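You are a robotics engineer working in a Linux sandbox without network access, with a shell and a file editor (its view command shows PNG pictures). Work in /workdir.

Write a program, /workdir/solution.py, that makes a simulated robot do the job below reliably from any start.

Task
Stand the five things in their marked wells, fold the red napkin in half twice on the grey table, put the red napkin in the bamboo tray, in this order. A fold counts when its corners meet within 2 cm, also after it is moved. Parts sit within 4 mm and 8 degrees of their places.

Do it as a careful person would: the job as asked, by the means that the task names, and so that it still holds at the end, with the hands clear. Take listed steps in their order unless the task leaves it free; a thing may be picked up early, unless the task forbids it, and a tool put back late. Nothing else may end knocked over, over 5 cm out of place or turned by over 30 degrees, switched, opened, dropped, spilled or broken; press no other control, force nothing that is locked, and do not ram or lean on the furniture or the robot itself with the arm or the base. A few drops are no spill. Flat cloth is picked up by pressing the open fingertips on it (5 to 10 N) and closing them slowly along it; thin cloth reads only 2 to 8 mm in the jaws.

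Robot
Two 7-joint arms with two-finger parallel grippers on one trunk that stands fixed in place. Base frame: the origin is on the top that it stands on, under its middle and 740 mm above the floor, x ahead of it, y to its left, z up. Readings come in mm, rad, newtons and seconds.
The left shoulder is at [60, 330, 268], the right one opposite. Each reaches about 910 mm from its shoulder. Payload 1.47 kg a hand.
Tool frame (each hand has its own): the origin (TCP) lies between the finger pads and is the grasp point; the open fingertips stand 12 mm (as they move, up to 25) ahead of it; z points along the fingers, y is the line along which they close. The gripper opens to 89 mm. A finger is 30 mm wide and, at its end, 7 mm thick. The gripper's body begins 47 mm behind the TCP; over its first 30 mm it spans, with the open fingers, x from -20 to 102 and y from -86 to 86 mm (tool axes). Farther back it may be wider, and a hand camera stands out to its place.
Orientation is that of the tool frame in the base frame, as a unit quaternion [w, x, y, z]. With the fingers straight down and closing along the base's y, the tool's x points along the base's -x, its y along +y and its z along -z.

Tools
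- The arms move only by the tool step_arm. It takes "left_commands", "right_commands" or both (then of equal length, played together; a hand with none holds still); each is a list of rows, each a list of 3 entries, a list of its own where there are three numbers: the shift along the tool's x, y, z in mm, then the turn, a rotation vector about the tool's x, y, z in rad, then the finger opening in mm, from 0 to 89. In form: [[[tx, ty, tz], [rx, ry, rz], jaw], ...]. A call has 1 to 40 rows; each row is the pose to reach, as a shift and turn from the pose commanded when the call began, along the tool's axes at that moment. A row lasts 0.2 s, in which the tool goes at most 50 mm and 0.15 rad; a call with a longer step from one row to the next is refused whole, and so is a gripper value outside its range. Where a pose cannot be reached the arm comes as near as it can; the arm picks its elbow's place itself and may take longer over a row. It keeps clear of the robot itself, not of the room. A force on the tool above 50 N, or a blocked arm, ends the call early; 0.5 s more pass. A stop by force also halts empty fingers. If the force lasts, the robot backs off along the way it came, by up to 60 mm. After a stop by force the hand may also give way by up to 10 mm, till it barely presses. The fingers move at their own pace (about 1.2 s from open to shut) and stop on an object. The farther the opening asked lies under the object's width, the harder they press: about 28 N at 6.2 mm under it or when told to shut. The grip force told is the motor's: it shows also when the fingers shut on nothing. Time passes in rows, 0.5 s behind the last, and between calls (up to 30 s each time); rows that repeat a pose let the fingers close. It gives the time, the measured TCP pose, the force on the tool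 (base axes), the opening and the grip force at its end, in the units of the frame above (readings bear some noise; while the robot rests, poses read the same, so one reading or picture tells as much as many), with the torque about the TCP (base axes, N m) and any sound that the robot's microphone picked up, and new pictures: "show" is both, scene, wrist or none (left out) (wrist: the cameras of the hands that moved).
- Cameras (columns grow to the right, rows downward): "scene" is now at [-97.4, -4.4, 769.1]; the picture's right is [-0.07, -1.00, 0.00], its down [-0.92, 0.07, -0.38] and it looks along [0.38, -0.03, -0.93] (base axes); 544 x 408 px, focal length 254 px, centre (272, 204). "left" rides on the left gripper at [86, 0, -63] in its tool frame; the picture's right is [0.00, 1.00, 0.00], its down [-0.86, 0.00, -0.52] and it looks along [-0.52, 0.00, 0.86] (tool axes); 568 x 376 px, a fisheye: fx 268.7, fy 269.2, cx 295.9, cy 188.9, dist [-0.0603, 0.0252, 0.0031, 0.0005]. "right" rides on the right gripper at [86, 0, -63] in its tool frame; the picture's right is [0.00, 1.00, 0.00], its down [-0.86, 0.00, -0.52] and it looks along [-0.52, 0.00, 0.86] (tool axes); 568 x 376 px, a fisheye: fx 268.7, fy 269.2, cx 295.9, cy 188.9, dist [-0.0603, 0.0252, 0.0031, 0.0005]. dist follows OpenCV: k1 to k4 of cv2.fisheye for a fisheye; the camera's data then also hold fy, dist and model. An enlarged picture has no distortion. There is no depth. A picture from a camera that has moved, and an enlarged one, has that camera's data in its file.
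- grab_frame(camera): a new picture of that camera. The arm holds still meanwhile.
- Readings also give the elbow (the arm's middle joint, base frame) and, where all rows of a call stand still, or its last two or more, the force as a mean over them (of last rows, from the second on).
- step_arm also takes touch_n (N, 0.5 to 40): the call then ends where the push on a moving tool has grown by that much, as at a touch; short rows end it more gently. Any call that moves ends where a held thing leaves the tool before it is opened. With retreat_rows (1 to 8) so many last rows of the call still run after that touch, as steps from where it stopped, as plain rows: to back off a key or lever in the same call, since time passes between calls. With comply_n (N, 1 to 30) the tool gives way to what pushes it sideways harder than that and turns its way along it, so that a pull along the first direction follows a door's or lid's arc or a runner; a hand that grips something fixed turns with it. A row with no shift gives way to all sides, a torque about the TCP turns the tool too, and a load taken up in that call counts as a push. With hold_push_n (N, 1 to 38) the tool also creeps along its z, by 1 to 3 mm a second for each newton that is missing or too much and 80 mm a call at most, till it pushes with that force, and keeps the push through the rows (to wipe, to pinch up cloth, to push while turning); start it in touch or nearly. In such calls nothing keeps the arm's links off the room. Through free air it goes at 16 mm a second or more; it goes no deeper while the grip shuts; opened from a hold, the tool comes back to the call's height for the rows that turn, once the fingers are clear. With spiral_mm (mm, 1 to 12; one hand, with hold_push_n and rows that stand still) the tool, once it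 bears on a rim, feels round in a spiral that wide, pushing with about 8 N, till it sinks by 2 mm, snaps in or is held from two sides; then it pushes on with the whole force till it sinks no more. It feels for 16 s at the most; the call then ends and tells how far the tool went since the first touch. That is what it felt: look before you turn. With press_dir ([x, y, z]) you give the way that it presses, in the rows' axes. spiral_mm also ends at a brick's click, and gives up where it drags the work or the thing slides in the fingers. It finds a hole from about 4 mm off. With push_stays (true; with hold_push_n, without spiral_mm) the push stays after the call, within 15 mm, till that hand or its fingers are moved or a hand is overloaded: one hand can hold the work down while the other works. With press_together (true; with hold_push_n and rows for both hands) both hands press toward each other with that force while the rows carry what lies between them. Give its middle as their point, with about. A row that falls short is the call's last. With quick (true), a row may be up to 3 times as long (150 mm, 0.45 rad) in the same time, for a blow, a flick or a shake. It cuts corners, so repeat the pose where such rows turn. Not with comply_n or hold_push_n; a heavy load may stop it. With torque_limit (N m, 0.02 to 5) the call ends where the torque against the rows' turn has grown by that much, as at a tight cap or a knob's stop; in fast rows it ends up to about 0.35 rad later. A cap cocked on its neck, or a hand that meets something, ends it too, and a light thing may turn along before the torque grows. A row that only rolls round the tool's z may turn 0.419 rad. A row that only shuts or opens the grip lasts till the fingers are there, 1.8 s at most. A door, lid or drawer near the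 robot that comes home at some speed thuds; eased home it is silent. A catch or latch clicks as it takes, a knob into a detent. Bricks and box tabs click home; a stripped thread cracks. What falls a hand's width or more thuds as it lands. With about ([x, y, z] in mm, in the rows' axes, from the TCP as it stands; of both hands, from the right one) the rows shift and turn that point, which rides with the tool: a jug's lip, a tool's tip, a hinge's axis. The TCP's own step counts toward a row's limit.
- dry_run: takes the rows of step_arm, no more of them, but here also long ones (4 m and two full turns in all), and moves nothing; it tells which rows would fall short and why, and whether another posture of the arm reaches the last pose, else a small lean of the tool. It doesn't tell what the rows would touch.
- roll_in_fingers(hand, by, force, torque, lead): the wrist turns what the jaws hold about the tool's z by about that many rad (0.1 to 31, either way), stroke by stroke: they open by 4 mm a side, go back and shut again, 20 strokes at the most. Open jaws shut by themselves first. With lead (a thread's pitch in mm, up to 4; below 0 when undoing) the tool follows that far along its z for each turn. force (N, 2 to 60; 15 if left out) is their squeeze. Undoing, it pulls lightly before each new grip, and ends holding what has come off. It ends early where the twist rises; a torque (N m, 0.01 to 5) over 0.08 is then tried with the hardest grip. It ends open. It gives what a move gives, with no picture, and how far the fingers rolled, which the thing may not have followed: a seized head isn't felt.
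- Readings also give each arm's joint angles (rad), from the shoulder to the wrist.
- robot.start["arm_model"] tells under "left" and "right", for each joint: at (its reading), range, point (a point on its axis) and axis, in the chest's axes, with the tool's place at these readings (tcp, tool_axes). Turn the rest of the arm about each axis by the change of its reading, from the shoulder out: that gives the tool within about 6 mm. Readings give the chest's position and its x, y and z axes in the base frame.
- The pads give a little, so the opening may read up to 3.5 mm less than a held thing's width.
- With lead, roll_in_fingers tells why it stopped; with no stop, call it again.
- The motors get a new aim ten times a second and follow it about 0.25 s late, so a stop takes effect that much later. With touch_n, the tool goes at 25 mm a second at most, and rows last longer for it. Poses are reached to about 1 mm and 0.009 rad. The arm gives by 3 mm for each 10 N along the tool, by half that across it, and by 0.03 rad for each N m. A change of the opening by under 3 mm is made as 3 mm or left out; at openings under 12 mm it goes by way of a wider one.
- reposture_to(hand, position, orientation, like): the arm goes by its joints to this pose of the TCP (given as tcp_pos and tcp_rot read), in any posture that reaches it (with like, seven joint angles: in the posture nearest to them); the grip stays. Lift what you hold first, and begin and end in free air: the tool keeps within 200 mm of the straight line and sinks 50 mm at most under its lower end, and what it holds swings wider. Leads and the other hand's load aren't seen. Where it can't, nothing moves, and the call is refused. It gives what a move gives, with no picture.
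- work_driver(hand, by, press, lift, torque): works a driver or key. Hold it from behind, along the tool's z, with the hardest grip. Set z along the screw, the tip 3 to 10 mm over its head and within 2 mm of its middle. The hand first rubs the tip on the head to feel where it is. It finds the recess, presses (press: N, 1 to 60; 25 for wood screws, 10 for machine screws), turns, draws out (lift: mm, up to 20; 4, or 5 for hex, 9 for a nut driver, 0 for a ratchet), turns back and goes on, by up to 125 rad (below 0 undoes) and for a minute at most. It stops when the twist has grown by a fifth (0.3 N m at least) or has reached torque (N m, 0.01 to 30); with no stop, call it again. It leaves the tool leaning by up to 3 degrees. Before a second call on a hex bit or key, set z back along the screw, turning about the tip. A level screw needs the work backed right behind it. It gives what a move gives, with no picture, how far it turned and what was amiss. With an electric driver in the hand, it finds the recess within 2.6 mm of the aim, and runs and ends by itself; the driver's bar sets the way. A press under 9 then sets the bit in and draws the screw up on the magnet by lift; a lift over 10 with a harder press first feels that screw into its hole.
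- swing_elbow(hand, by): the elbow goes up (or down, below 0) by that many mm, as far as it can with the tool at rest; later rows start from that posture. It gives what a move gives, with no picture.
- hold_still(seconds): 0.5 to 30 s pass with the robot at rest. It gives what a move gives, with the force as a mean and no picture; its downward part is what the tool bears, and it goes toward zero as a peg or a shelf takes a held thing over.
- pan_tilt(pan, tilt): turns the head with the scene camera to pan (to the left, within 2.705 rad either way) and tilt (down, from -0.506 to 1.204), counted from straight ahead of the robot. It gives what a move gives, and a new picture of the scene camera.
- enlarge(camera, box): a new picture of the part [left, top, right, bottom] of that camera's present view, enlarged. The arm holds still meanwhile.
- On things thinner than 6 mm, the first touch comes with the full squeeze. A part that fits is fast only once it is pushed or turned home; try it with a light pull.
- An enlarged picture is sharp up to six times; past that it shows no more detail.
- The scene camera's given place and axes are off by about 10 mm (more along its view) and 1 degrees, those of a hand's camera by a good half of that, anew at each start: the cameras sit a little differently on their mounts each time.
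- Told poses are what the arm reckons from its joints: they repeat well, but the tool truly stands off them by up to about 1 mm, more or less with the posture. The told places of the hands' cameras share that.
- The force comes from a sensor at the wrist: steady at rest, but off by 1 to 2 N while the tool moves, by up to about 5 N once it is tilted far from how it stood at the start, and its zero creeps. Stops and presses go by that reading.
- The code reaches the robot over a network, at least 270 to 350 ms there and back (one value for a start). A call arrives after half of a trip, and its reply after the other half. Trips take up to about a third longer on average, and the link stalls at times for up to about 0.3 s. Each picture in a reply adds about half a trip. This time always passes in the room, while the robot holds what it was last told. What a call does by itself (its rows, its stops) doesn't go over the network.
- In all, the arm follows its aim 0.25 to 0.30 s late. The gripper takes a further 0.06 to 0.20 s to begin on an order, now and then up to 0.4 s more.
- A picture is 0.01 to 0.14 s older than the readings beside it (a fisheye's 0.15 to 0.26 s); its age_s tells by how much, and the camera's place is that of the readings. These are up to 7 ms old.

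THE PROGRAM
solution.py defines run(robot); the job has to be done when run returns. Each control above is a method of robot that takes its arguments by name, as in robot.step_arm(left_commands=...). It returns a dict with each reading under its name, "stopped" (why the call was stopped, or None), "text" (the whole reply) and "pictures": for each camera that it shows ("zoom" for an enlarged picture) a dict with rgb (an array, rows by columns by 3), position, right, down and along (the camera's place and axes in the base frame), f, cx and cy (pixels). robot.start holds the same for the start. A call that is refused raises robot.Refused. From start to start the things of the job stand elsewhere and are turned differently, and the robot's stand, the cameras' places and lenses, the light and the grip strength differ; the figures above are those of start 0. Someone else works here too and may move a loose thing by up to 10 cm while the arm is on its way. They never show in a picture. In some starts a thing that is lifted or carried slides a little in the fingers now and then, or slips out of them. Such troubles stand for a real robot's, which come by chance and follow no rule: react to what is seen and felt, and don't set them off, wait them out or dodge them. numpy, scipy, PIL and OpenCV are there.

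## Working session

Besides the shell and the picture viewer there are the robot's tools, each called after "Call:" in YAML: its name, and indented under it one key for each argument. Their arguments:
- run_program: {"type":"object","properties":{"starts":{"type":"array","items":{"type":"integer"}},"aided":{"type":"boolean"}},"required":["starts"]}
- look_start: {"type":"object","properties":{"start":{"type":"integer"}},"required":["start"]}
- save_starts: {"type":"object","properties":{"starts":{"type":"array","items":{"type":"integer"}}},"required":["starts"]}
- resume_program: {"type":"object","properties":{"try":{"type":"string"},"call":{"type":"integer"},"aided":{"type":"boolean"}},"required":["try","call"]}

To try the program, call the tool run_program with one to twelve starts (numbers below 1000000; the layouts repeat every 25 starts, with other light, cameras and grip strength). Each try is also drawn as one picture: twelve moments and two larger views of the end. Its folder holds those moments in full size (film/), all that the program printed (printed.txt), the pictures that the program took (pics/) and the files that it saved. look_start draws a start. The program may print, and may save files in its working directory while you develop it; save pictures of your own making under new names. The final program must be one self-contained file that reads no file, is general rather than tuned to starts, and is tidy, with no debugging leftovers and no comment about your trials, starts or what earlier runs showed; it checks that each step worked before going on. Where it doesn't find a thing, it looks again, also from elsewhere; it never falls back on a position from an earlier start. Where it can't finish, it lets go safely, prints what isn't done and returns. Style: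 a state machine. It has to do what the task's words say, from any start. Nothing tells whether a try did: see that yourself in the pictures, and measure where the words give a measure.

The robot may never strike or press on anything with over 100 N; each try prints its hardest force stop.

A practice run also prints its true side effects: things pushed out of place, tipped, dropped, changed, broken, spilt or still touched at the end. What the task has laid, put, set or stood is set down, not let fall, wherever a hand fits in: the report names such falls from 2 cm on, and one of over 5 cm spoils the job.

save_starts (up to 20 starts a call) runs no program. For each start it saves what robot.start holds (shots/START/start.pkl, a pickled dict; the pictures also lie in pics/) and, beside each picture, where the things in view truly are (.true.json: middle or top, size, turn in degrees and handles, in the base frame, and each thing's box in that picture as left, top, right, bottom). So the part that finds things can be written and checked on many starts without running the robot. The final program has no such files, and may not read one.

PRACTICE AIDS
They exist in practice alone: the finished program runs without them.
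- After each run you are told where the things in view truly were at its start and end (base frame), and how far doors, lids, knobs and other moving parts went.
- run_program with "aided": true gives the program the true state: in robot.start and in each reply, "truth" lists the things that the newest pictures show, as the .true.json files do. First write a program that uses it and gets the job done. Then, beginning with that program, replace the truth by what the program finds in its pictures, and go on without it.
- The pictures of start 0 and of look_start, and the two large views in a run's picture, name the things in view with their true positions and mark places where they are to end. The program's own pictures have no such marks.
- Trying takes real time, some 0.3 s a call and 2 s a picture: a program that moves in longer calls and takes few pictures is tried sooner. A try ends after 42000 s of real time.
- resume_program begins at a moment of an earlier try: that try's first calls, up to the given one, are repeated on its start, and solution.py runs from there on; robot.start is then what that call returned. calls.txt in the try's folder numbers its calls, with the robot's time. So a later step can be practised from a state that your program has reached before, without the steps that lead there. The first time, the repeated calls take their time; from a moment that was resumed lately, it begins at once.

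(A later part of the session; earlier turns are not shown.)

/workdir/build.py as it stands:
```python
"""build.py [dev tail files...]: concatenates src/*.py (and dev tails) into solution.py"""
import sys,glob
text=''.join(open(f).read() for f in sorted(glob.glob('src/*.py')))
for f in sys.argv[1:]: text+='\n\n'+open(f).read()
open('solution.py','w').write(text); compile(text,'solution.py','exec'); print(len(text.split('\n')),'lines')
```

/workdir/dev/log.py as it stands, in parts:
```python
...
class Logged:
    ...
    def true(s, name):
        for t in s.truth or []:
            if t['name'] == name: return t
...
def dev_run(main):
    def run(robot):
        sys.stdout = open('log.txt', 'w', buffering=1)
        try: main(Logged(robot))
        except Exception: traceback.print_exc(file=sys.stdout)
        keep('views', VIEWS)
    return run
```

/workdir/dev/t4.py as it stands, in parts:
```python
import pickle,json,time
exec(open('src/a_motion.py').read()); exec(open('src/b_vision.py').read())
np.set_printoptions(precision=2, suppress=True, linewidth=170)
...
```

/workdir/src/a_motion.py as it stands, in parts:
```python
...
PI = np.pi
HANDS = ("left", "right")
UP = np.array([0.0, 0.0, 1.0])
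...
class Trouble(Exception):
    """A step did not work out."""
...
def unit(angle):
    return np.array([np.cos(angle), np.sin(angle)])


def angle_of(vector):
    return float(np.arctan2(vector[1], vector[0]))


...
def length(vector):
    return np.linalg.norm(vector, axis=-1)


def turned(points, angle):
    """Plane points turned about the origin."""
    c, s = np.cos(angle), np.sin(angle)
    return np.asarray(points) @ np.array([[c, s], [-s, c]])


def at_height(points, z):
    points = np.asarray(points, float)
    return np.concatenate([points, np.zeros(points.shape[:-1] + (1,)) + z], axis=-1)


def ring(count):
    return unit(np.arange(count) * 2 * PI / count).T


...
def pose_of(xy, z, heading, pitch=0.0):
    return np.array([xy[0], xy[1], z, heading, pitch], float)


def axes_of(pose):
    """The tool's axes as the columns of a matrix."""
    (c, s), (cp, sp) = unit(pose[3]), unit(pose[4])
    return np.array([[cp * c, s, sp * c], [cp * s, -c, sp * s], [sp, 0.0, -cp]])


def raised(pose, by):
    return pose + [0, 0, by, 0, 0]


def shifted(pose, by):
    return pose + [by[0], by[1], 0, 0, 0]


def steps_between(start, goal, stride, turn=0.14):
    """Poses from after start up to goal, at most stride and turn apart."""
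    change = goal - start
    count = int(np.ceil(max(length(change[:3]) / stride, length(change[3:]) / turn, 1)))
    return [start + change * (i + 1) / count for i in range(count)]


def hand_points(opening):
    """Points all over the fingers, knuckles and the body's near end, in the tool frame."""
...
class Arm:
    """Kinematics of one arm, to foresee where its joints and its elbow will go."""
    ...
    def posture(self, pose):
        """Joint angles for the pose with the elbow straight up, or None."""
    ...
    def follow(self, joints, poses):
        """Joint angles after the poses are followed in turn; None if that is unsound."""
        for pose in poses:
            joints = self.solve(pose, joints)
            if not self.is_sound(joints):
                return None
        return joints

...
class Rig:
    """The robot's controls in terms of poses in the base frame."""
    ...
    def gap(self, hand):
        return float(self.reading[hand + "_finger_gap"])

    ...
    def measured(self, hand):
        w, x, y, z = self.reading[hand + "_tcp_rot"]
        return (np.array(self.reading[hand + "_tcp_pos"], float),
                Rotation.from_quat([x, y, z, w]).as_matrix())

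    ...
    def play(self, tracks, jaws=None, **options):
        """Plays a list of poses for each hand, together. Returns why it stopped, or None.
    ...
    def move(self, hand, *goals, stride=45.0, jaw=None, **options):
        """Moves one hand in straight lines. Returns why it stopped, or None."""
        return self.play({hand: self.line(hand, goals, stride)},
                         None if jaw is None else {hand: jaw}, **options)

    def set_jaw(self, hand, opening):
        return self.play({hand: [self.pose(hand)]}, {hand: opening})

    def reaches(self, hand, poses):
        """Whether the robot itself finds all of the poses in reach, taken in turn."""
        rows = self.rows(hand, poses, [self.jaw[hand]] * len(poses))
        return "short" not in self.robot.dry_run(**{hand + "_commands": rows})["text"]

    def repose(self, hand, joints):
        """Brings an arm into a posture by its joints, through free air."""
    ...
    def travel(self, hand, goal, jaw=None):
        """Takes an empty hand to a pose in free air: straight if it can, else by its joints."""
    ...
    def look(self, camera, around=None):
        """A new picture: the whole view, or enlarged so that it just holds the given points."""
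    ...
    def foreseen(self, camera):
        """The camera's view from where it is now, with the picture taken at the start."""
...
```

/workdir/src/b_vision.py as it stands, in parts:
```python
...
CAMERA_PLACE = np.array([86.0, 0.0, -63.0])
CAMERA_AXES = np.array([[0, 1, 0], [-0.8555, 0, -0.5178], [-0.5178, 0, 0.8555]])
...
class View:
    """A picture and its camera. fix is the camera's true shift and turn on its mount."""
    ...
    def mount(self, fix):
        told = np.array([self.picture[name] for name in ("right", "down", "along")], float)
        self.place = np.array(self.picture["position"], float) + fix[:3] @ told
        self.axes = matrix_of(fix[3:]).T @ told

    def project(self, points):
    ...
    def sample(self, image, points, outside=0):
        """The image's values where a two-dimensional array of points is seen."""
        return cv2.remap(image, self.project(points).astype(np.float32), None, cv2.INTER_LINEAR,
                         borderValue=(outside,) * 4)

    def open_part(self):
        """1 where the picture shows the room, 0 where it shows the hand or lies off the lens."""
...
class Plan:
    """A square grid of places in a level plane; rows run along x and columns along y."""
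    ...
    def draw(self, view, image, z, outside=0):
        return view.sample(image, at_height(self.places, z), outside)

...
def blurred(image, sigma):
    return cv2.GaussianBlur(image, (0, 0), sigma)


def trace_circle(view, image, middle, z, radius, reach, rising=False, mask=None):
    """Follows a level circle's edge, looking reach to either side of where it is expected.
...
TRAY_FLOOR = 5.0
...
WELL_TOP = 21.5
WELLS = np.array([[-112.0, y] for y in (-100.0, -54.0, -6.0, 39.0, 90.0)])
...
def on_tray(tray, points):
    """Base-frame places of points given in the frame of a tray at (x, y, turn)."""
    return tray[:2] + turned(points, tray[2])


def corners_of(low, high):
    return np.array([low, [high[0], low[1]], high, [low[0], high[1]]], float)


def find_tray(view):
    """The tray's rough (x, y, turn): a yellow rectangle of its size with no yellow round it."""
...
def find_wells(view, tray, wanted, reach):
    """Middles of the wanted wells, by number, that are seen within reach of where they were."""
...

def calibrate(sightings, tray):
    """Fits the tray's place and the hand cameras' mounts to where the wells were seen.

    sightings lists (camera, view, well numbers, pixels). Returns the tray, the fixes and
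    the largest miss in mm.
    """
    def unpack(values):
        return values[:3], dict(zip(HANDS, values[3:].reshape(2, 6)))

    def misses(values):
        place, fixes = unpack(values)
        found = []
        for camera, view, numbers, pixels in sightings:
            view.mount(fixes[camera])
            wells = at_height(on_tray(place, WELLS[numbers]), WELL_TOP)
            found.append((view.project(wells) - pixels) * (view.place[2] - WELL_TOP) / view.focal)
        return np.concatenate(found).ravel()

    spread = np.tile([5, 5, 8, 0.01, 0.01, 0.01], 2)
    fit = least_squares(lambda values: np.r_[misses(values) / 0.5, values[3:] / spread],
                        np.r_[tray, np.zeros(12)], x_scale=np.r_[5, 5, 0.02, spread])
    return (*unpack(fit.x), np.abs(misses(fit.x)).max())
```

View /workdir/pics/m.png

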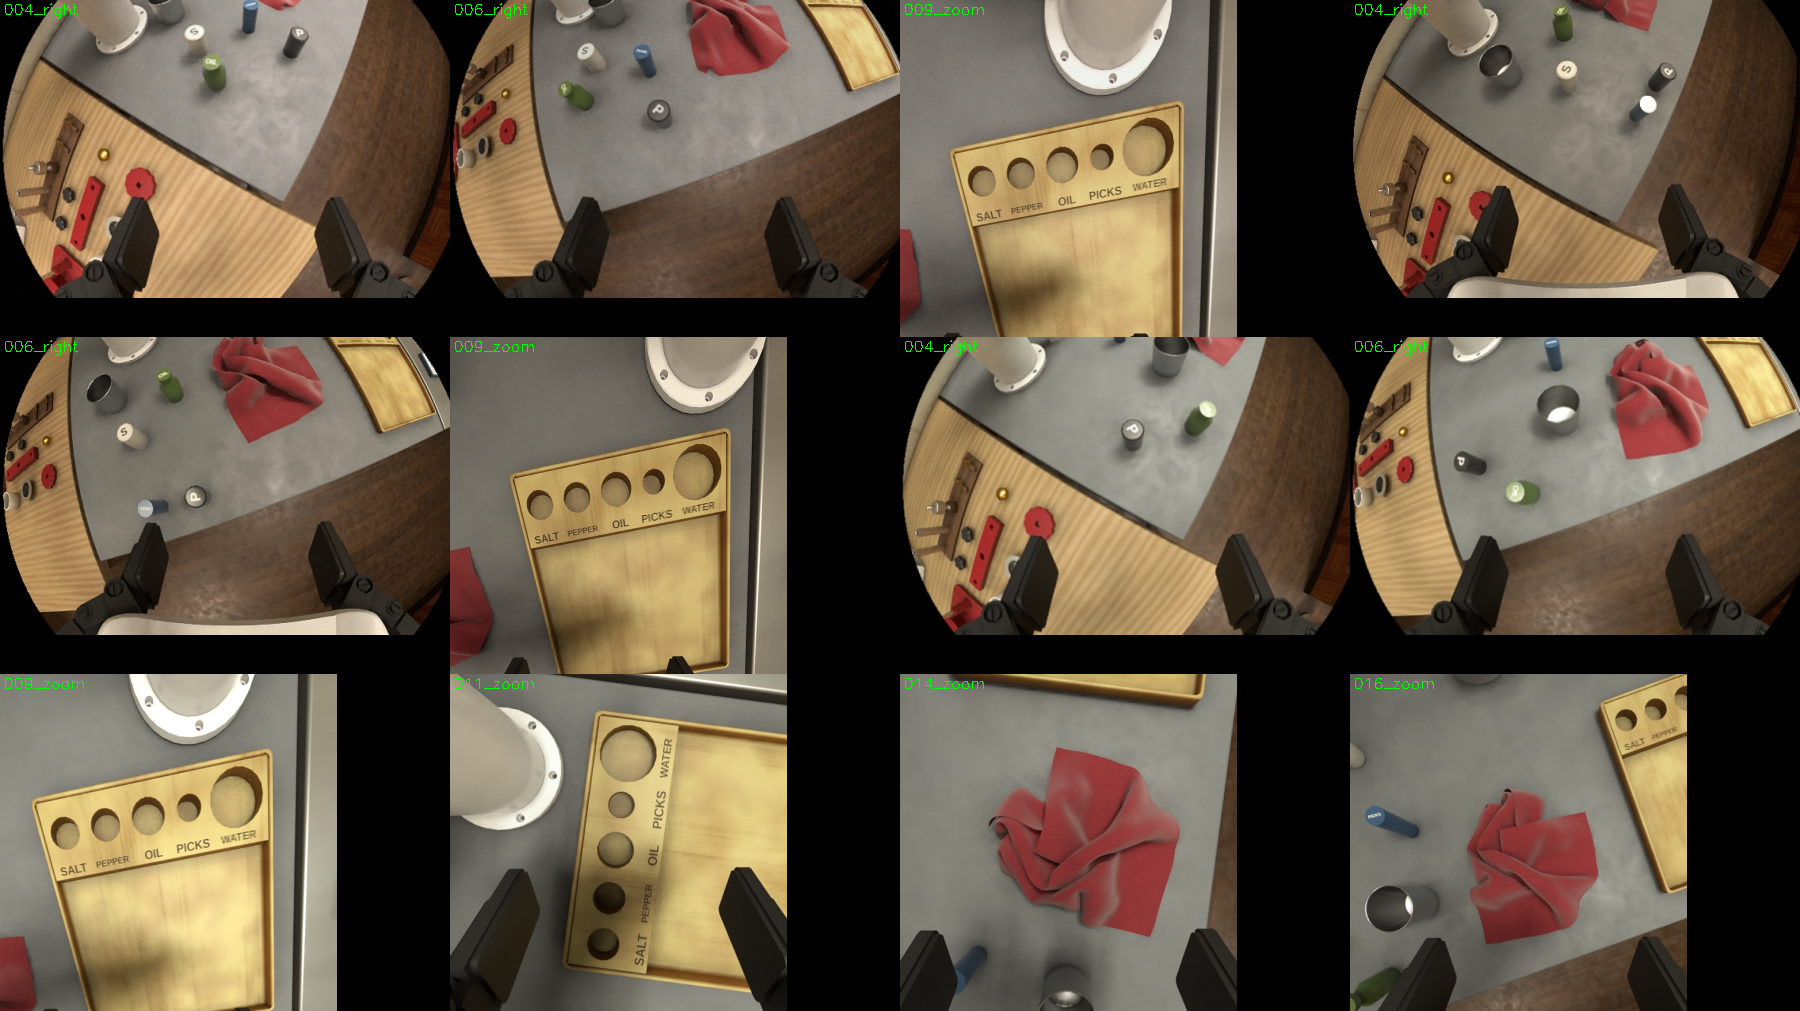

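```bash
cd /workdir && cat > dev/lib.py <<'E'
import pickle,json,time,glob,sys
for f in sorted(glob.glob('src/*.py')): exec(open(f).read())
np.set_printoptions(precision=2, suppress=True, linewidth=170)
def load(p): return pickle.load(open(p,'rb'))
def things(s):
    th={}
    for c in ['scene','left','right']:
        for t in json.load(open(f'shots/{s%25}/pics/000_{c}.true.json'))['things']: th.setdefault(t['name'],t)
    return th
def view(d,fix=None): return View(d['picture'],d['fix'] if fix is None else fix,d['hand'])
def save(im,name='a'): cv2.imwrite(f'pics/{name}.png',np.clip(im,0,255).astype('u1')[:,:,::-1])
def tile(ims,cols):
    H=max(i.shape[0] for i in ims);W=max(i.shape[1] for i in ims)
    ims=[np.pad(i,((0,H-i.shape[0]),(0,W-i.shape[1]),(0,0))) for i in ims]
    while len(ims)%cols: ims.append(ims[0]*0)
    return np.vstack([np.hstack(ims[i:i+cols]) for i in range(0,len(ims),cols)])
S0=load('shots/0/start.pkl'); ARMS={h:Arm(S0['arm_model'][h],np.array(S0['chest position'])) for h in HANDS}
E
python3 - <<'E'
exec(open('dev/lib.py').read())
for s in (0,2,5,8,11,12,14,19,20,22,23,24):
    tray,fix=load(f'runs/011_start{s}/cal.pkl'); t=things(s)['taste tray']['top']
    print(s,tray[:2]-[t[0]-40,t[1]],round(tray[2]*57.3,2),fix[:3],fix[3:]*57.3)
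# coverage
def cam(p):
    pic=dict(S0['pictures']['right']); ax=axes_of(p)
    pic['position']=p[:3]+ax@CAMERA_PLACE; pic['right'],pic['down'],pic['along']=CAMERA_AXES@ax.T
    return View(pic,np.zeros(6),(p[:3],ax,89.))
pl=Plan((70,-520),(500,-90),10.)
res=[]
for x in range(250,600,40):
  for y in range(-620,-60,40):
    for z in (230,280):
      for h in np.radians([90,120,150,165,-90,-120,-150]):
        for pt in (.54,.75,.95):
            p=np.array([x,y,z,h,pt],float)
            v=cam(p); m=cv2.erode(v.open_part(),np.ones((15,15)),borderValue=0)
            cov=(np.minimum(pl.draw(v,m,0),pl.draw(v,m,76))>.9).mean()
            if cov>.9 and ARMS['right'].posture(p) is not None: res.append((round(cov,3),x,y,z,round(h*57.3),pt,v.place.round().tolist()))
res.sort(reverse=True)
for hh in (90,120,150,165,-90,-120,-150):
    for r in [r for r in res if r[4]==hh][:3]: print(r)
E
```

```text
0 [ 1.15 -1.27] 0.33 [-1.51  0.64  5.12] [0.02 0.01 0.03]
2 [-1.16 -0.99] -0.27 [ 2.21  1.2  -5.49] [-0.04  0.68  0.19]
5 [-1.98 -1.87] -0.22 [-4.15 -1.16  0.98] [-0.3  -0.2   0.02]
8 [-0.93 -0.59] 0.04 [-1.51 -0.32  3.24] [-0.04 -0.37 -0.07]
11 [0.31 0.44] 0.22 [ -3.02   3.39 -12.27] [-0.13  0.09  0.11]
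12 [0.89 0.34] -0.45 [ -3.51  -2.37 -10.14] [-0.    0.33  0.02]
14 [ 0.31 -0.39] 0.15 [-0.    1.07  3.77] [-0.17 -0.08  0.03]
19 [-2.73 -0.79] -1.08 [-5.52 -2.45 -4.99] [ 0.43  0.08 -0.05]
20 [1.46 0.97] 0.13 [ -3.6    3.94 -15.9 ] [ 0.07 -0.23  0.04]
22 [1.72 0.04] 0.47 [ 3.03  6.67 14.32] [-0.17  0.01  0.15]
23 [ 0.33 -0.14] 0.09 [ 0.55  0.34 -0.21] [0.17 0.15 0.02]
24 [ 0.53 -1.6 ] -0.07 [-6.17 -0.52 -2.72] [-0.03  0.19  0.06]
(np.float64(0.996), 530, -620, 280, 90, 0.95, [530.0, -621.0, 387.0])
(np.float64(0.996), 490, -620, 280, 90, 0.95, [490.0, -621.0, 387.0])
(np.float64(0.996), 450, -620, 280, 90, 0.95, [450.0, -621.0, 387.0])
(np.float64(1.0), 490, -540, 280, 120, 0.95, [491.0, -541.0, 387.0])
(np.float64(1.0), 450, -540, 280, 120, 0.95, [451.0, -541.0, 387.0])
(np.float64(1.0), 450, -580, 280, 120, 0.95, [451.0, -581.0, 387.0])
(np.float64(0.994), 490, -460, 280, 150, 0.95, [491.0, -461.0, 387.0])
(np.float64(0.982), 490, -460, 230, 150, 0.95, [491.0, -461.0, 337.0])
(np.float64(0.979), 490, -500, 230, 150, 0.95, [491.0, -501.0, 337.0])
(np.float64(0.968), 530, -380, 230, 165, 0.95, [531.0, -380.0, 337.0])
(np.float64(0.955), 450, -620, 280, 165, 0.75, [431.0, -615.0, 385.0])
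(np.float64(0.954), 450, -540, 280, 165, 0.75, [431.0, -535.0, 385.0])
(np.float64(0.959), 570, -100, 280, -90, 0.75, [570.0, -120.0, 385.0])
(np.float64(0.957), 530, -100, 280, -90, 0.75, [530.0, -120.0, 385.0])
(np.float64(0.953), 490, -100, 280, -90, 0.75, [490.0, -120.0, 385.0])
(np.float64(0.995), 450, -100, 280, -120, 0.95, [451.0, -99.0, 387.0])
(np.float64(0.983), 410, -100, 280, -120, 0.95, [411.0, -99.0, 387.0])
(np.float64(0.982), 450, -100, 230, -120, 0.95, [451.0, -99.0, 337.0])
(np.float64(0.982), 490, -180, 280, -150, 0.95, [491.0, -179.0, 387.0])
(np.float64(0.97), 490, -180, 230, -150, 0.95, [491.0, -179.0, 337.0])
(np.float64(0.943), 490, -220, 280, -150, 0.95, [491.0, -219.0, 387.0])
```

```bash
cd /workdir && cat > dev/t5.py <<'E'
exec(open('dev/lib.py').read())
N=['salt shaker','pepper shaker','oil cruet','toothpick case','water cup']
st={n:[] for n in N}; crops=[]
for s in (0,2,5,8,11,12,14,19,20,22,23,24):
    tray,fix=load(f'runs/011_start{s}/cal.pkl'); T=things(s); V=load(f'runs/011_start{s}/views.pkl')
    for d in V[:2]:
        v=view(d,fix); L=np.log(blurred(v.rgb,.7)+5); m=v.open_part()
        pl=Plan((130,-430),(480,-130),8.); g=np.median(pl.draw(v,L,0)[pl.draw(v,m,0)>.99],0)
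        for n in N:
            c=np.array(T[n]['centre'][:2]); r=T[n]['size'][0]/2; w=v.place[:2]-c; dist=length(w); w/=dist
            if dist<70: continue
            P=np.array([[[*(c+turned(w,a)*r),z] for z in (12,22,32,42)] for a in (-.5,0,.5)])
            if v.sample(m,P).min()<.99: continue
            x=np.median(v.sample(L,P).reshape(-1,3),0)-g
            st[n].append([x.mean(),x[0]-x[1],x[2]-x[1]])
for n in N:
    a=np.array(st[n]); print(n,len(a),a.min(0),np.median(a,0),a.max(0))
E
python3 dev/t5.py
```

```text
salt shaker 20 [-0.44 -0.02 -0.11] [-0.16  0.04 -0.07] [ 0.06  0.06 -0.03]
pepper shaker 19 [-1.24 -0.04 -0.03] [-1.07  0.   -0.  ] [-0.46  0.03  0.02]
oil cruet 21 [-1.   -0.21 -0.49] [-0.77 -0.13 -0.39] [-0.47 -0.08 -0.21]
toothpick case 21 [-0.97 -0.27  0.05] [-0.75 -0.18  0.16] [-0.58 -0.04  0.25]
water cup 24 [-0.7  -0.04 -0.02] [-0.48 -0.    0.  ] [-0.38  0.01  0.02]
```

```bash
cd /workdir && cat > src/c_things.py <<'E'


# ---------------------------------------------------------------- the five things

@dataclass(frozen=True)
class Kind:
    """A thing's shape, its look and where it is gripped."""
    name: str
    label: str      # of its well
    radius: float   # where it is gripped
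    height: float
    top: float      # radius of its top
    shade: tuple    # its side against the table: log brightness, log red/green, log blue/green
    grip: float     # height of the TCP on it
    reach: float    # how far the TCP stands short of its axis


KINDS = (Kind("toothpick case", "PICKS", 12, 72, 12, (-0.75, -0.18, 0.16), 66, 13),
         Kind("water cup", "WATER", 28.5, 72, 29, (-0.5, 0.0, 0.0), 74, 11),
         Kind("oil cruet", "OIL", 17, 76, 11, (-0.75, -0.13, -0.38), 54, 13),
         Kind("pepper shaker", "PEPPER", 15, 63, 15, (-1.05, 0.0, 0.0), 58, 14),
         Kind("salt shaker", "SALT", 15, 63, 15, (-0.1, 0.04, -0.07), 58, 14))


def shades_of(view):
    """Log brightness, log red/green and log blue/green of each pixel, against the table's grey."""
    red, green, blue = np.moveaxis(np.log(blurred(view.rgb, 0.7) + 5), -1, 0)
    shades = np.stack([(red + green + blue) / 3, red - green, blue - green], -1)
    table = Plan((120, -420), (480, 80), 8.0)
    seen = table.draw(view, view.open_part(), 0) > 0.99
    return shades - np.median(table.draw(view, shades, 0)[seen], axis=0)


def ring_evidence(image, seen, radius):
    """For each cell of a plan, how fully edges run round it at that many cells."""
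    along_x, along_y = np.gradient(blurred(image, 0.7), axis=(0, 1))
    xx, yy, xy = [(a * b).sum(-1) for a, b in ((along_x,) * 2, (along_y,) * 2, (along_x, along_y))]
    weight = seen / (xx + yy + 0.05 ** 2)
    offsets = Plan((-int(radius) - 3,) * 2, (int(radius) + 4,) * 2, 1.0).places
    band = np.exp(-0.5 * ((length(offsets) - radius) / 0.7) ** 2)
    twice = 2 * np.arctan2(offsets[..., 1], offsets[..., 0])
    return (cv2.filter2D((xx - yy) * weight, -1, band * np.cos(twice))
            + cv2.filter2D(2 * xy * weight, -1, band * np.sin(twice))) / band.sum()


def find_things(views, kinds, plan, floor=0.0):
    """Places of the kinds that stand within the plan, by their top's edge and their side's shade."""
    scores = {kind: np.zeros(plan.places.shape[:2]) for kind in kinds}
    counts = {kind: np.zeros(plan.places.shape[:2]) for kind in kinds}
    for view in views:
        shades, mask = shades_of(view), view.open_part()
        sides = [plan.draw(view, shades, floor + z) for z in (22, 30, 38)]
        for kind in kinds:
            top = floor + kind.height
            seen = cv2.erode(plan.draw(view, mask, top), np.ones((5, 5)))
            edge = ring_evidence(plan.draw(view, shades, top), seen, kind.top / plan.cell)
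            match = np.mean([1 / (1 + (((side - kind.shade) / (0.4, 0.13, 0.15)) ** 2).sum(-1))
                             for side in sides], axis=0)
            scores[kind] += seen * edge * (0.3 + 0.7 * blurred(match, 1.0))
            counts[kind] += seen
    scores = {kind: scores[kind] / (counts[kind] + 0.4) for kind in kinds}
    found = {}
    while scores:
        kind = max(scores, key=lambda other: scores[other].max())
        score = scores.pop(kind)
        if score.max() < 0.15:
            break
        found[kind] = plan.places.reshape(-1, 2)[score.argmax()]
        DEBUG[kind] = score
        for other in scores:
            scores[other][length(plan.places - found[kind]) < kind.radius + other.radius - 4] = 0
    return found
DEBUG={}
E
sed -i '1i from dataclasses import dataclass\n' src/a_motion.py
cat > dev/t6.py <<'E'
exec(open('dev/lib.py').read())
pl=Plan((40,-560),(560,60),2.)
for s in (0,2,5,8,11,12,14,19,20,22,23,24):
    tray,fix=load(f'runs/011_start{s}/cal.pkl'); T=things(s); V=load(f'runs/011_start{s}/views.pkl')
    t0=time.time(); f=find_things([view(d,fix) for d in V[:2]],KINDS,pl); o=f'{s} {time.time()-t0:.1f}'
    for k in KINDS:
        c=np.array(T[k.name]['centre'][:2])
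        if k in f:
            sc=DEBUG[k]; o+=f' | {k.label} {length(f[k]-c):.0f} {sc[length(pl.places-c)<6].max():.2f}/{sc[length(pl.places-c)>25].max():.2f}'
        else: o+=f' | {k.label} none'
    print(o)
E
python3 dev/t6.py
```

```text
0 0.8 | PICKS 2 0.25/0.15 | WATER 1 0.27/0.15 | OIL 2 0.39/0.15 | PEPPER 3 0.36/0.14 | SALT 179 0.00/0.22
2 0.8 | PICKS 3 0.37/0.22 | WATER 1 0.29/0.15 | OIL 5 0.29/0.11 | PEPPER 1 0.36/0.17 | SALT 2 0.49/0.27
5 0.7 | PICKS 4 0.30/0.16 | WATER 1 0.39/0.18 | OIL 4 0.29/0.16 | PEPPER 1 0.44/0.14 | SALT 1 0.50/0.25
8 0.7 | PICKS 2 0.41/0.22 | WATER 57 0.00/0.21 | OIL 2 0.37/0.13 | PEPPER 1 0.32/0.12 | SALT 1 0.64/0.33
11 0.8 | PICKS 1 0.35/0.20 | WATER 3 0.50/0.16 | OIL 1 0.34/0.15 | PEPPER 2 0.31/0.14 | SALT 2 0.52/0.34
12 0.6 | PICKS 3 0.31/0.22 | WATER 3 0.53/0.14 | OIL 1 0.44/0.21 | PEPPER 5 0.24/0.14 | SALT 4 0.58/0.23
14 0.6 | PICKS 1 0.32/0.17 | WATER 2 0.42/0.18 | OIL 1 0.25/0.12 | PEPPER 2 0.46/0.15 | SALT 2 0.63/0.26
19 0.7 | PICKS 0 0.29/0.20 | WATER 6 0.36/0.15 | OIL 22 0.00/0.15 | PEPPER 3 0.26/0.15 | SALT 4 0.40/0.29
20 0.6 | PICKS 2 0.32/0.21 | WATER 2 0.37/0.15 | OIL 1 0.34/0.15 | PEPPER 0 0.23/0.13 | SALT 1 0.50/0.18
22 0.7 | PICKS 6 0.35/0.17 | WATER 1 0.41/0.13 | OIL 3 0.22/0.16 | PEPPER none | SALT 1 0.42/0.30
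23 0.7 | PICKS 3 0.38/0.21 | WATER 1 0.33/0.15 | OIL 2 0.40/0.17 | PEPPER 0 0.31/0.15 | SALT 2 0.50/0.28
24 0.7 | PICKS 3 0.25/0.15 | WATER 2 0.41/0.15 | OIL 4 0.31/0.20 | PEPPER 1 0.32/0.15 | SALT 2 0.50/0.27
```

```bash
cd /workdir && python3 - <<'E'
import re
p='src/b_vision.py'; s=open(p).read()
s=s.replace('''def calibrate(sightings, tray):''','''def word_slimness(view, tray, well):
    """Length over height of the word that is printed beside a well."""
    cells = Plan((-84, WELLS[well, 1] - 23), (-66, WELLS[well, 1] + 23), 0.4).places
    light = view.sample(view.rgb.mean(-1), at_height(on_tray(tray, cells), WELL_TOP))
    paper = cv2.morphologyEx(blurred(light, 1.0), cv2.MORPH_CLOSE, np.ones((11, 11)))
    ink = 1 - blurred(light, 1.0) / np.maximum(paper, 1)
    across, along = cells[ink > 0.45 * np.percentile(ink, 98)].T
    return np.ptp(np.percentile(along, [3, 97])) / max(np.ptp(np.percentile(across, [8, 92])), 1.0)


def read_labels(view, tray):
    """The well for each label. Three go by their size; PEPPER is a slimmer word than SALT."""
    salt, pepper = sorted((0, 1), key=lambda well: word_slimness(view, tray, well))
    return {"SALT": salt, "PEPPER": pepper, "OIL": 2, "PICKS": 3, "WATER": 4}


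def calibrate(sightings, tray):''')
s=s[:s.index('def calibrate(sightings, tray):')]+'''def calibrate(sightings, tray):
    """Fits the tray's place and the camera's mount to where the wells were seen.

    sightings lists (view, well numbers, pixels). Returns the tray, the camera's fix and
    the largest miss in mm.
    """
    def misses(values):
        found = []
        for view, numbers, pixels in sightings:
            view.mount(values[3:])
            wells = at_height(on_tray(values[:3], WELLS[numbers]), WELL_TOP)
            found.append((view.project(wells) - pixels) * (view.place[2] - WELL_TOP) / view.focal)
        return np.concatenate(found).ravel()

    spread = np.array([5, 5, 8, 0.01, 0.01, 0.01])
    fit = least_squares(lambda values: np.r_[misses(values) / 0.5, values[3:] / spread],
                        np.r_[tray, np.zeros(6)], x_scale=np.r_[5, 5, 0.02, spread])
    return fit.x[:3], fit.x[3:], np.abs(misses(fit.x)).max()
'''
open(p,'w').write(s)
p='src/c_things.py'; s=open(p).read()
a=s.index('    return (cv2.filter2D((xx - yy)'); b=s.index('def find_things')
s=s[:a]+'''    sector = np.floor(twice / (2 * PI / 3)).astype(int) % 6
    arcs = [(cv2.filter2D((xx - yy) * weight, -1, arc * np.cos(twice))
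             + cv2.filter2D(2 * xy * weight, -1, arc * np.sin(twice))) / arc.sum()
            for arc in (band * (sector == i) for i in range(6))]
    return np.sort(arcs, axis=0)[:4].mean(0)


'''+s[b:]
s=s.replace('score.max() < 0.15','score.max() < 0.1')
open(p,'w').write(s)
E
python3 dev/t6.py; python3 - <<'E'
exec(open('dev/lib.py').read())
for s in (0,2,5,8,11,12,14,19,20,22,23,24):
    tray,fix=load(f'runs/011_start{s}/cal.pkl'); V=load(f'runs/011_start{s}/views.pkl')
    print(s,[[round(float(word_slimness(view(d,fix),tray,w)),1) for w in (0,1)] for d in V[2:4]],end='; ')
def cam(p):
    pic=dict(S0['pictures']['right']); ax=axes_of(p)
    pic['position']=p[:3]+ax@CAMERA_PLACE; pic['right'],pic['down'],pic['along']=CAMERA_AXES@ax.T
    return View(pic,np.zeros(6),(p[:3],ax,89.))
print()
for ty in (220,270,320):
  tray=np.array([300,ty,0.])
  for off,z,h,pt in (((-10,-40),170,2.97,.54),((-90,-60),140,1.7,.6),((-50,-20),130,-.3,0),((-60,-40),130,0,0),((-40,-50),150,.2,-.1)):
    p=pose_of(on_tray(tray,off),z,h,pt); v=cam(p); w=at_height(on_tray(tray,WELLS),21)
    print(ty,off,ARMS['right'].posture(p),v.project(w[[0,4]]).ravel(),v.sample(v.open_part(),w[None]))
E
```

```text
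0 1.5 | PICKS 2 0.20/0.10 | WATER 1 0.22/0.09 | OIL 1 0.35/0.14 | PEPPER 3 0.31/0.11 | SALT 79 0.00/0.13
2 1.5 | PICKS 3 0.32/0.19 | WATER 1 0.27/0.09 | OIL 5 0.25/0.09 | PEPPER 1 0.32/0.12 | SALT 2 0.48/0.25
5 1.5 | PICKS 4 0.27/0.14 | WATER 3 0.35/0.10 | OIL 4 0.24/0.12 | PEPPER 3 0.38/0.10 | SALT 1 0.49/0.16
8 1.5 | PICKS 2 0.35/0.19 | WATER 51 0.00/0.14 | OIL 2 0.34/0.10 | PEPPER 1 0.28/0.07 | SALT 1 0.63/0.28
11 1.5 | PICKS 3 0.29/0.16 | WATER 2 0.46/0.13 | OIL 1 0.32/0.19 | PEPPER 2 0.28/0.11 | SALT 1 0.51/0.30
12 1.5 | PICKS 3 0.26/0.20 | WATER 3 0.47/0.11 | OIL 1 0.40/0.19 | PEPPER 5 0.20/0.12 | SALT 4 0.57/0.19
14 1.5 | PICKS 1 0.28/0.16 | WATER 4 0.33/0.14 | OIL 1 0.23/0.08 | PEPPER 2 0.37/0.11 | SALT 2 0.62/0.23
19 1.5 | PICKS 2 0.26/0.18 | WATER 7 0.30/0.09 | OIL none | PEPPER 2 0.23/0.11 | SALT 4 0.37/0.23
20 1.5 | PICKS 2 0.27/0.18 | WATER 2 0.34/0.08 | OIL 1 0.31/0.12 | PEPPER 2 0.15/0.10 | SALT 1 0.49/0.14
22 1.5 | PICKS 6 0.31/0.13 | WATER 1 0.36/0.09 | OIL 3 0.17/0.12 | PEPPER none | SALT 1 0.41/0.18
23 1.7 | PICKS 3 0.33/0.18 | WATER 1 0.30/0.09 | OIL 2 0.36/0.15 | PEPPER 0 0.26/0.12 | SALT 2 0.48/0.21
24 1.3 | PICKS 74 0.22/0.26 | WATER 2 0.38/0.09 | OIL 4 0.28/0.19 | PEPPER 194 0.00/0.13 | SALT 0 0.49/0.21
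0 [[3.6, 6.9], [3.6, 6.8]]; 2 [[3.6, 6.4], [3.6, 6.4]]; 5 [[3.6, 6.6], [3.6, 6.4]]; 8 [[3.6, 6.4], [3.6, 6.9]]; 11 [[3.6, 6.6], [3.6, 6.4]]; 12 [[3.5, 6.4], [3.6, 6.9]]; 14 [[3.6, 6.4], [3.7, 6.8]]; 19 [[3.6, 6.4], [3.8, 6.9]]; 20 [[2.9, 3.3], [3.8, 6.8]]; 22 [[3.5, 6.4], [3.6, 6.4]]; 23 [[3.5, 6.4], [3.6, 6.8]]; 24 [[3.6, 6.4], [3.6, 6.4]]; 
220 (-10, -40) [ 0.95  0.52  0.    1.53  0.49  1.37 -2.19] [216.24 136.65 403.71 107.63] [[1. 1. 1. 1. 1.]]
220 (-90, -60) [ 1.29  0.07  0.    2.4   1.11  0.25 -1.44] [263.73 287.65 292.65  73.58] [[1. 1. 1. 1. 1.]]
220 (-50, -20) [1.23 0.41 0.   1.79 0.   0.94 1.53] [407.91 206.2  204.67 254.39] [[1. 1. 1. 1. 1.]]
220 (-60, -40) [1.23 0.34 0.   1.9  0.   0.91 1.23] [366.62 222.88 154.14 219.97] [[1. 1. 1. 1. 1.]]
220 (-40, -50) [1.16 0.34 0.   1.82 0.09 1.04 0.91] [332.25 218.01 140.19 185.99] [[1. 1. 1. 1. 1.]]
270 (-10, -40) [ 1.    0.68  0.    1.28  0.5   1.43 -2.11] [216.24 136.65 403.71 107.63] [[1. 1. 1. 1. 1.]]
270 (-90, -60) [ 1.32  0.2   0.    2.24  1.01  0.25 -1.32] [263.73 287.65 292.65  73.58] [[1. 1. 1. 1. 1.]]
270 (-50, -20) [1.25 0.56 0.   1.55 0.   1.03 1.55] [407.91 206.2  204.67 254.39] [[1. 1. 1. 1. 1.]]
270 (-60, -40) [1.26 0.49 0.   1.67 0.   0.98 1.26] [366.62 222.88 154.14 219.97] [[1. 1. 1. 1. 1.]]
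270 (-40, -50) [1.19 0.5  0.   1.59 0.09 1.11 0.95] [332.25 218.01 140.19 185.99] [[1. 1. 1. 1. 1.]]
320 (-10, -40) [ 1.03  0.9   0.    0.93  0.5   1.53 -2.01] [216.24 136.65 403.71 107.63] [[1. 1. 1. 1. 1.]]
320 (-90, -60) [ 1.33  0.33  0.    2.08  0.89  0.26 -1.18] [263.73 287.65 292.65  73.58] [[1. 1. 1. 1. 1.]]
320 (-50, -20) [1.28 0.75 0.   1.25 0.   1.15 1.58] [407.91 206.2  204.67 254.39] [[1. 1. 1. 1. 1.]]
320 (-60, -40) [1.28 0.66 0.   1.4  0.   1.09 1.28] [366.62 222.88 154.14 219.97] [[1. 1. 1. 1. 1.]]
320 (-40, -50) [1.22 0.67 0.   1.3  0.09 1.22 0.99] [332.25 218.01 140.19 185.99] [[1. 1. 1. 1. 1.]]
```

```bash
cd /workdir && python3 - <<'E'
p='src/c_things.py'; s=open(p).read()
a=s.index('    sector = np.floor'); 
s=s[:a]+'''    return (cv2.filter2D((xx - yy) * weight, -1, band * np.cos(twice))
            + cv2.filter2D(2 * xy * weight, -1, band * np.sin(twice))) / band.sum()


def standing_scores(views, kinds, plan, floor=0.0):
    """How well each kind's top edge and side shade fit at each place of the plan."""
    scores = {kind: np.zeros(plan.places.shape[:2]) for kind in kinds}
    counts = {kind: np.full(plan.places.shape[:2], 0.4) for kind in kinds}
    for view in views:
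        shades, mask = shades_of(view), view.open_part()
        sides = [plan.draw(view, shades, floor + z) for z in (22, 30, 38)]
        for kind in kinds:
            top = floor + kind.height
            seen = cv2.erode(plan.draw(view, mask, top), np.ones((5, 5)))
            edge = ring_evidence(plan.draw(view, shades, top), seen, kind.top / plan.cell)
            match = np.mean([1 / (1 + (((side - kind.shade) / (0.4, 0.13, 0.15)) ** 2).sum(-1))
                             for side in sides], axis=0)
            scores[kind] += seen * edge * (0.2 + 0.8 * blurred(match, 1.0))
            counts[kind] += seen
    return {kind: scores[kind] / counts[kind] for kind in kinds}


def find_things(views, kinds, plan):
    """Places of those of the kinds that stand on the table, no two of them in one spot."""
    choices = []
    for kind, score in standing_scores(views, kinds, plan).items():
        peaks = [(LEAST_SCORE, kind, None)]
        while len(peaks) < 4 and score.max() > LEAST_SCORE:
            place = plan.places.reshape(-1, 2)[score.argmax()]
            peaks.append((score.max(), kind, place))
            score[length(plan.places - place) < 22] = 0
        choices.append(peaks)

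    def worth(choice):
        standing = [(kind, place) for _, kind, place in choice if place is not None]
        apart = all(length(p - q) > a.radius + b.radius - 4 for (a, p), (b, q) in combinations(standing, 2))
        return apart * sum(score for score, _, _ in choice)

    return {kind: place for _, kind, place in max(product(*choices), key=worth) if place is not None}


def trace_top(view, kind, place, floor, reach):
    """The middle of a thing's top, if its round edge shows within reach of the place."""
    shades = blurred(np.log(view.rgb + 10), 0.6) * 60
    middle, radius, share = trace_circle(view, shades, place, floor + kind.height, kind.top, reach)
    print('   top', kind.label, middle - place, round(radius, 2), round(share, 2))
    return middle if share > 0.4 and abs(radius / kind.top - 1) < 0.17 else None


def grip_pose(kind, place, floor, heading):
    """The hand's pose that grips a thing whose foot is at that place and height."""
    return pose_of(place - kind.reach * unit(heading), floor + kind.grip, heading, GRIP_PITCH)


def clearance(pose, opening, others):
    """The least room between the hand and the other things, given as (kind, place, floor)."""
    points = hand_points(opening) @ axes_of(pose).T + pose[:3]
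    room = [np.hypot(np.maximum(length(points[:, :2] - place) - kind.radius, 0),
                     np.maximum(points[:, 2] - floor - kind.height, 0)).min()
            for kind, place, floor in others]
    return min(room, default=np.inf)
'''
s=s.replace('''

def shades_of(view):''','''
GRIP_PITCH = 0.8
PLACING_HEADING = 2.07  # from the tray's x axis; leaves the fingers room among the wells
CARRY_HEIGHT = 95.0     # of a carried thing's foot
LEAST_SCORE = 0.14


def shades_of(view):''')
s=s.replace("58, 14))\n\nGRIP","58, 14))\nGRIP")
open(p,'w').write(s)
p='src/a_motion.py'; s=open(p).read()
s=s.replace("from dataclasses import dataclass\n","from collections import Counter\nfrom dataclasses import dataclass\nfrom itertools import combinations, product\n")
open(p,'w').write(s)
E
cat > src/e_job.py <<'E'


# ---------------------------------------------------------------- the job

LEFT_PARK = np.array([0, -0.1, -0.8, 2.0, 0, 1.3, -2.0])    # joint angles, clear of the wells
WELL_VIEWS = (((-50, -20), 130, -0.3, 0.0), ((-90, -60), 140, 1.7, 0.6), ((-10, -40), 170, 2.97, 0.54))
OVERVIEWS = np.array([[510, -330, 250, 2.85, 0.92], [440, -540, 260, 2.05, 0.92],
                      [450, -100, 260, -2.1, 0.92]])


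class Job:
    """The state machine: each state is a method that returns the next one."""

    def __init__(self, robot):
        self.rig = Rig(robot)
        self.tries = Counter()
        self.tray = None        # x, y, turn
        self.wells = {}         # label: number of the well
        self.waiting = list(KINDS)
        self.places = {}        # kind: where it stands on the table

    def run(self):
        state = self.locate_tray
        while state:
            print('STATE', state.__name__, self.rig.reading['clock'])
            self.rig.tag = state.__name__
            state = state()

    # ---- the tray

    def locate_tray(self):
        self.tray = find_tray(self.rig.foreseen("scene"))
        self.rig.repose("left", LEFT_PARK)
        return self.measure_wells

    def measure_wells(self):
        """Sees the wells from three sides, which also tells how the hand's camera sits."""
        rig, sightings = self.rig, []
        for offset, z, heading, pitch in WELL_VIEWS:
            rig.travel("right", pose_of(on_tray(self.tray, offset), z, heading + self.tray[2], pitch), 89)
            wells = on_tray(self.tray, WELLS)
            reach = 12 if sightings else 45
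            around = corners_of(wells.min(0) - reach - 25, wells.max(0) + reach + 25)
            view = rig.look("right", at_height(around, WELL_TOP))
            found = find_wells(view, self.tray, range(5), reach)
            if len(found) < 3:
                raise Trouble("the wells do not show")
            sightings.append((view, list(found), view.project(at_height(list(found.values()), WELL_TOP))))
            self.tray, rig.fix["right"], miss = calibrate(sightings, self.tray)
            print(list(found), self.tray, rig.fix['right'][:3], rig.fix['right'][3:] * 57.3, miss)
            if miss > 3:
                raise Trouble("the wells do not lie in their row")
        self.wells = read_labels(view, self.tray)
        return self.survey

    def well_of(self, kind):
        return on_tray(self.tray, WELLS[self.wells[kind.label]])

    # ---- the five things

    def survey(self):
        """Finds the things that still stand on the table."""
        views, plan = [], Plan((40, -560), (540, 100), 2.0)
        for pose in OVERVIEWS:
            self.rig.travel("right", pose, 89)
            views.append(self.rig.look("right"))
            if len(views) > 1:
                self.places = find_things(views, self.waiting, plan)
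                print({k.label: p for k, p in self.places.items()})
                if len(self.places) == len(self.waiting):
                    return self.pick
        raise Trouble("a thing does not show")

    def ways_to_grip(self, kind):
        """Headings from which the thing can be taken to its well, the best first."""
        arm, place = self.rig.arms["right"], self.places[kind]
        others = [(other, at, 0.0) for other, at in self.places.items() if other is not kind]
        rated = []
        for slant in np.radians(np.arange(-160, 161, 8)):
            heading = angle_of(place - arm.foot) + slant
            room = clearance(grip_pose(kind, place, 0.0, heading), 2 * kind.radius + 22, others)
            rated.append((min(room, 20) - 3 * abs(slant - 1.6), room, heading))
        for _, room, heading in sorted(rated, reverse=True):
            grip = grip_pose(kind, place, 0.0, heading)
            stops = [self.hover_pose(grip), grip, *self.carry_poses(kind, grip)]
            joints = arm.posture(stops[0]) if room > 3 else None
            poses = [pose for a, b in zip(stops, stops[1:]) for pose in steps_between(a, b, 60, 0.3)]
            if joints is not None and arm.follow(joints, poses) is not None:
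                print('  heading', np.degrees(heading), 'room', room)
                yield heading

    @staticmethod
    def hover_pose(grip):
        return raised(shifted(grip, -25 * unit(grip[3])), 68)

    def carry_poses(self, kind, grip):
        """From the grip up, round the robot's trunk, to where the well shows beyond the thing."""
        heading = PLACING_HEADING + self.tray[2]
        behind = self.well_of(kind) - (2.3 * kind.top + 30) * unit(heading)
        return [raised(grip, CARRY_HEIGHT), grip_pose(kind, (max(grip[0], 310), -50), CARRY_HEIGHT, heading),
                grip_pose(kind, behind, CARRY_HEIGHT, heading)]

    def pick(self):
        rig, kind = self.rig, self.waiting[0]
        for heading in self.ways_to_grip(kind):
            grip = grip_pose(kind, self.places[kind], 0.0, heading)
            rig.travel("right", self.hover_pose(grip), 2 * kind.radius + 22)
            if rig.reaches("right", [raised(grip, 40), grip, *self.carry_poses(kind, grip)[:2]]):
                break
        else:
            raise Trouble(f"there is no way to grip the {kind.name}")
        place = trace_top(rig.look("right"), kind, self.places[kind], 0.0, 6.0)
        if place is None:
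            return self.survey
        print('   true', kind.label, (rig.robot.true(kind.name) or {}).get('centre'), place)
        grip = grip_pose(kind, place, 0.0, heading)
        rig.move("right", raised(grip, 60), grip, stride=22)
        rig.set_jaw("right", 2 * kind.radius - 8)
        if abs(rig.gap("right") - 2 * kind.radius + 1) > 4.5:
            raise Trouble(f"the {kind.name} is not in the fingers")
        self.grip = grip
        return self.carry

    def carry(self):
        if self.rig.move("right", *self.carry_poses(self.waiting[0], self.grip), stride=35):
            raise Trouble("the carry was stopped")
        return self.place

    def place(self):
        rig, kind = self.rig, self.waiting[0]
        number, pose = self.wells[kind.label], rig.pose("right")
        held = pose[:2] + kind.reach * unit(pose[3])
        around = np.vstack([at_height(held + ring(8) * (kind.top + 10), CARRY_HEIGHT + kind.height),
                            at_height(self.well_of(kind) + ring(8) * (kind.top + 20), WELL_TOP)])
        view = rig.look("right", around)
        well = find_wells(view, self.tray, [number], 6).get(number)
        held = trace_top(view, kind, held, CARRY_HEIGHT, 6.0)
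        print('   well', well, self.well_of(kind), 'held', held, rig.robot.true(kind.name))
        above = shifted(pose, well - held)
        rig.move("right", above, raised(above, WELL_TOP + 9 - CARRY_HEIGHT), stride=25)
        seat = raised(above, TRAY_FLOOR - CARRY_HEIGHT)
        rig.move("right", raised(seat, -4), stride=2.5, touch_n=3)
        print('   short', rig.measured("right")[0][2] - seat[2])
        if rig.measured("right")[0][2] > seat[2] + 6:
            pose = rig.pose("right")
            rig.play({"right": [pose] * 3}, hold_push_n=8, spiral_mm=4,
                     press_dir=(axes_of(pose).T @ -UP).tolist())
            print('   short', rig.measured("right")[0][2] - seat[2])
        rig.set_jaw("right", 2 * kind.radius + 12)
        rig.move("right", raised(above, 0), stride=25)
        self.waiting.pop(0)
        return self.survey if self.waiting else None


def run(robot):
    Job(robot).run()
E
cat > dev/whole.py <<'E'
run = dev_run(run)
E
python3 dev/t6.py 2>&1 | tail -1; python3 build.py dev/log.py dev/whole.py
```

```text
NameError: name 'DEBUG' is not defined
849 lines
```

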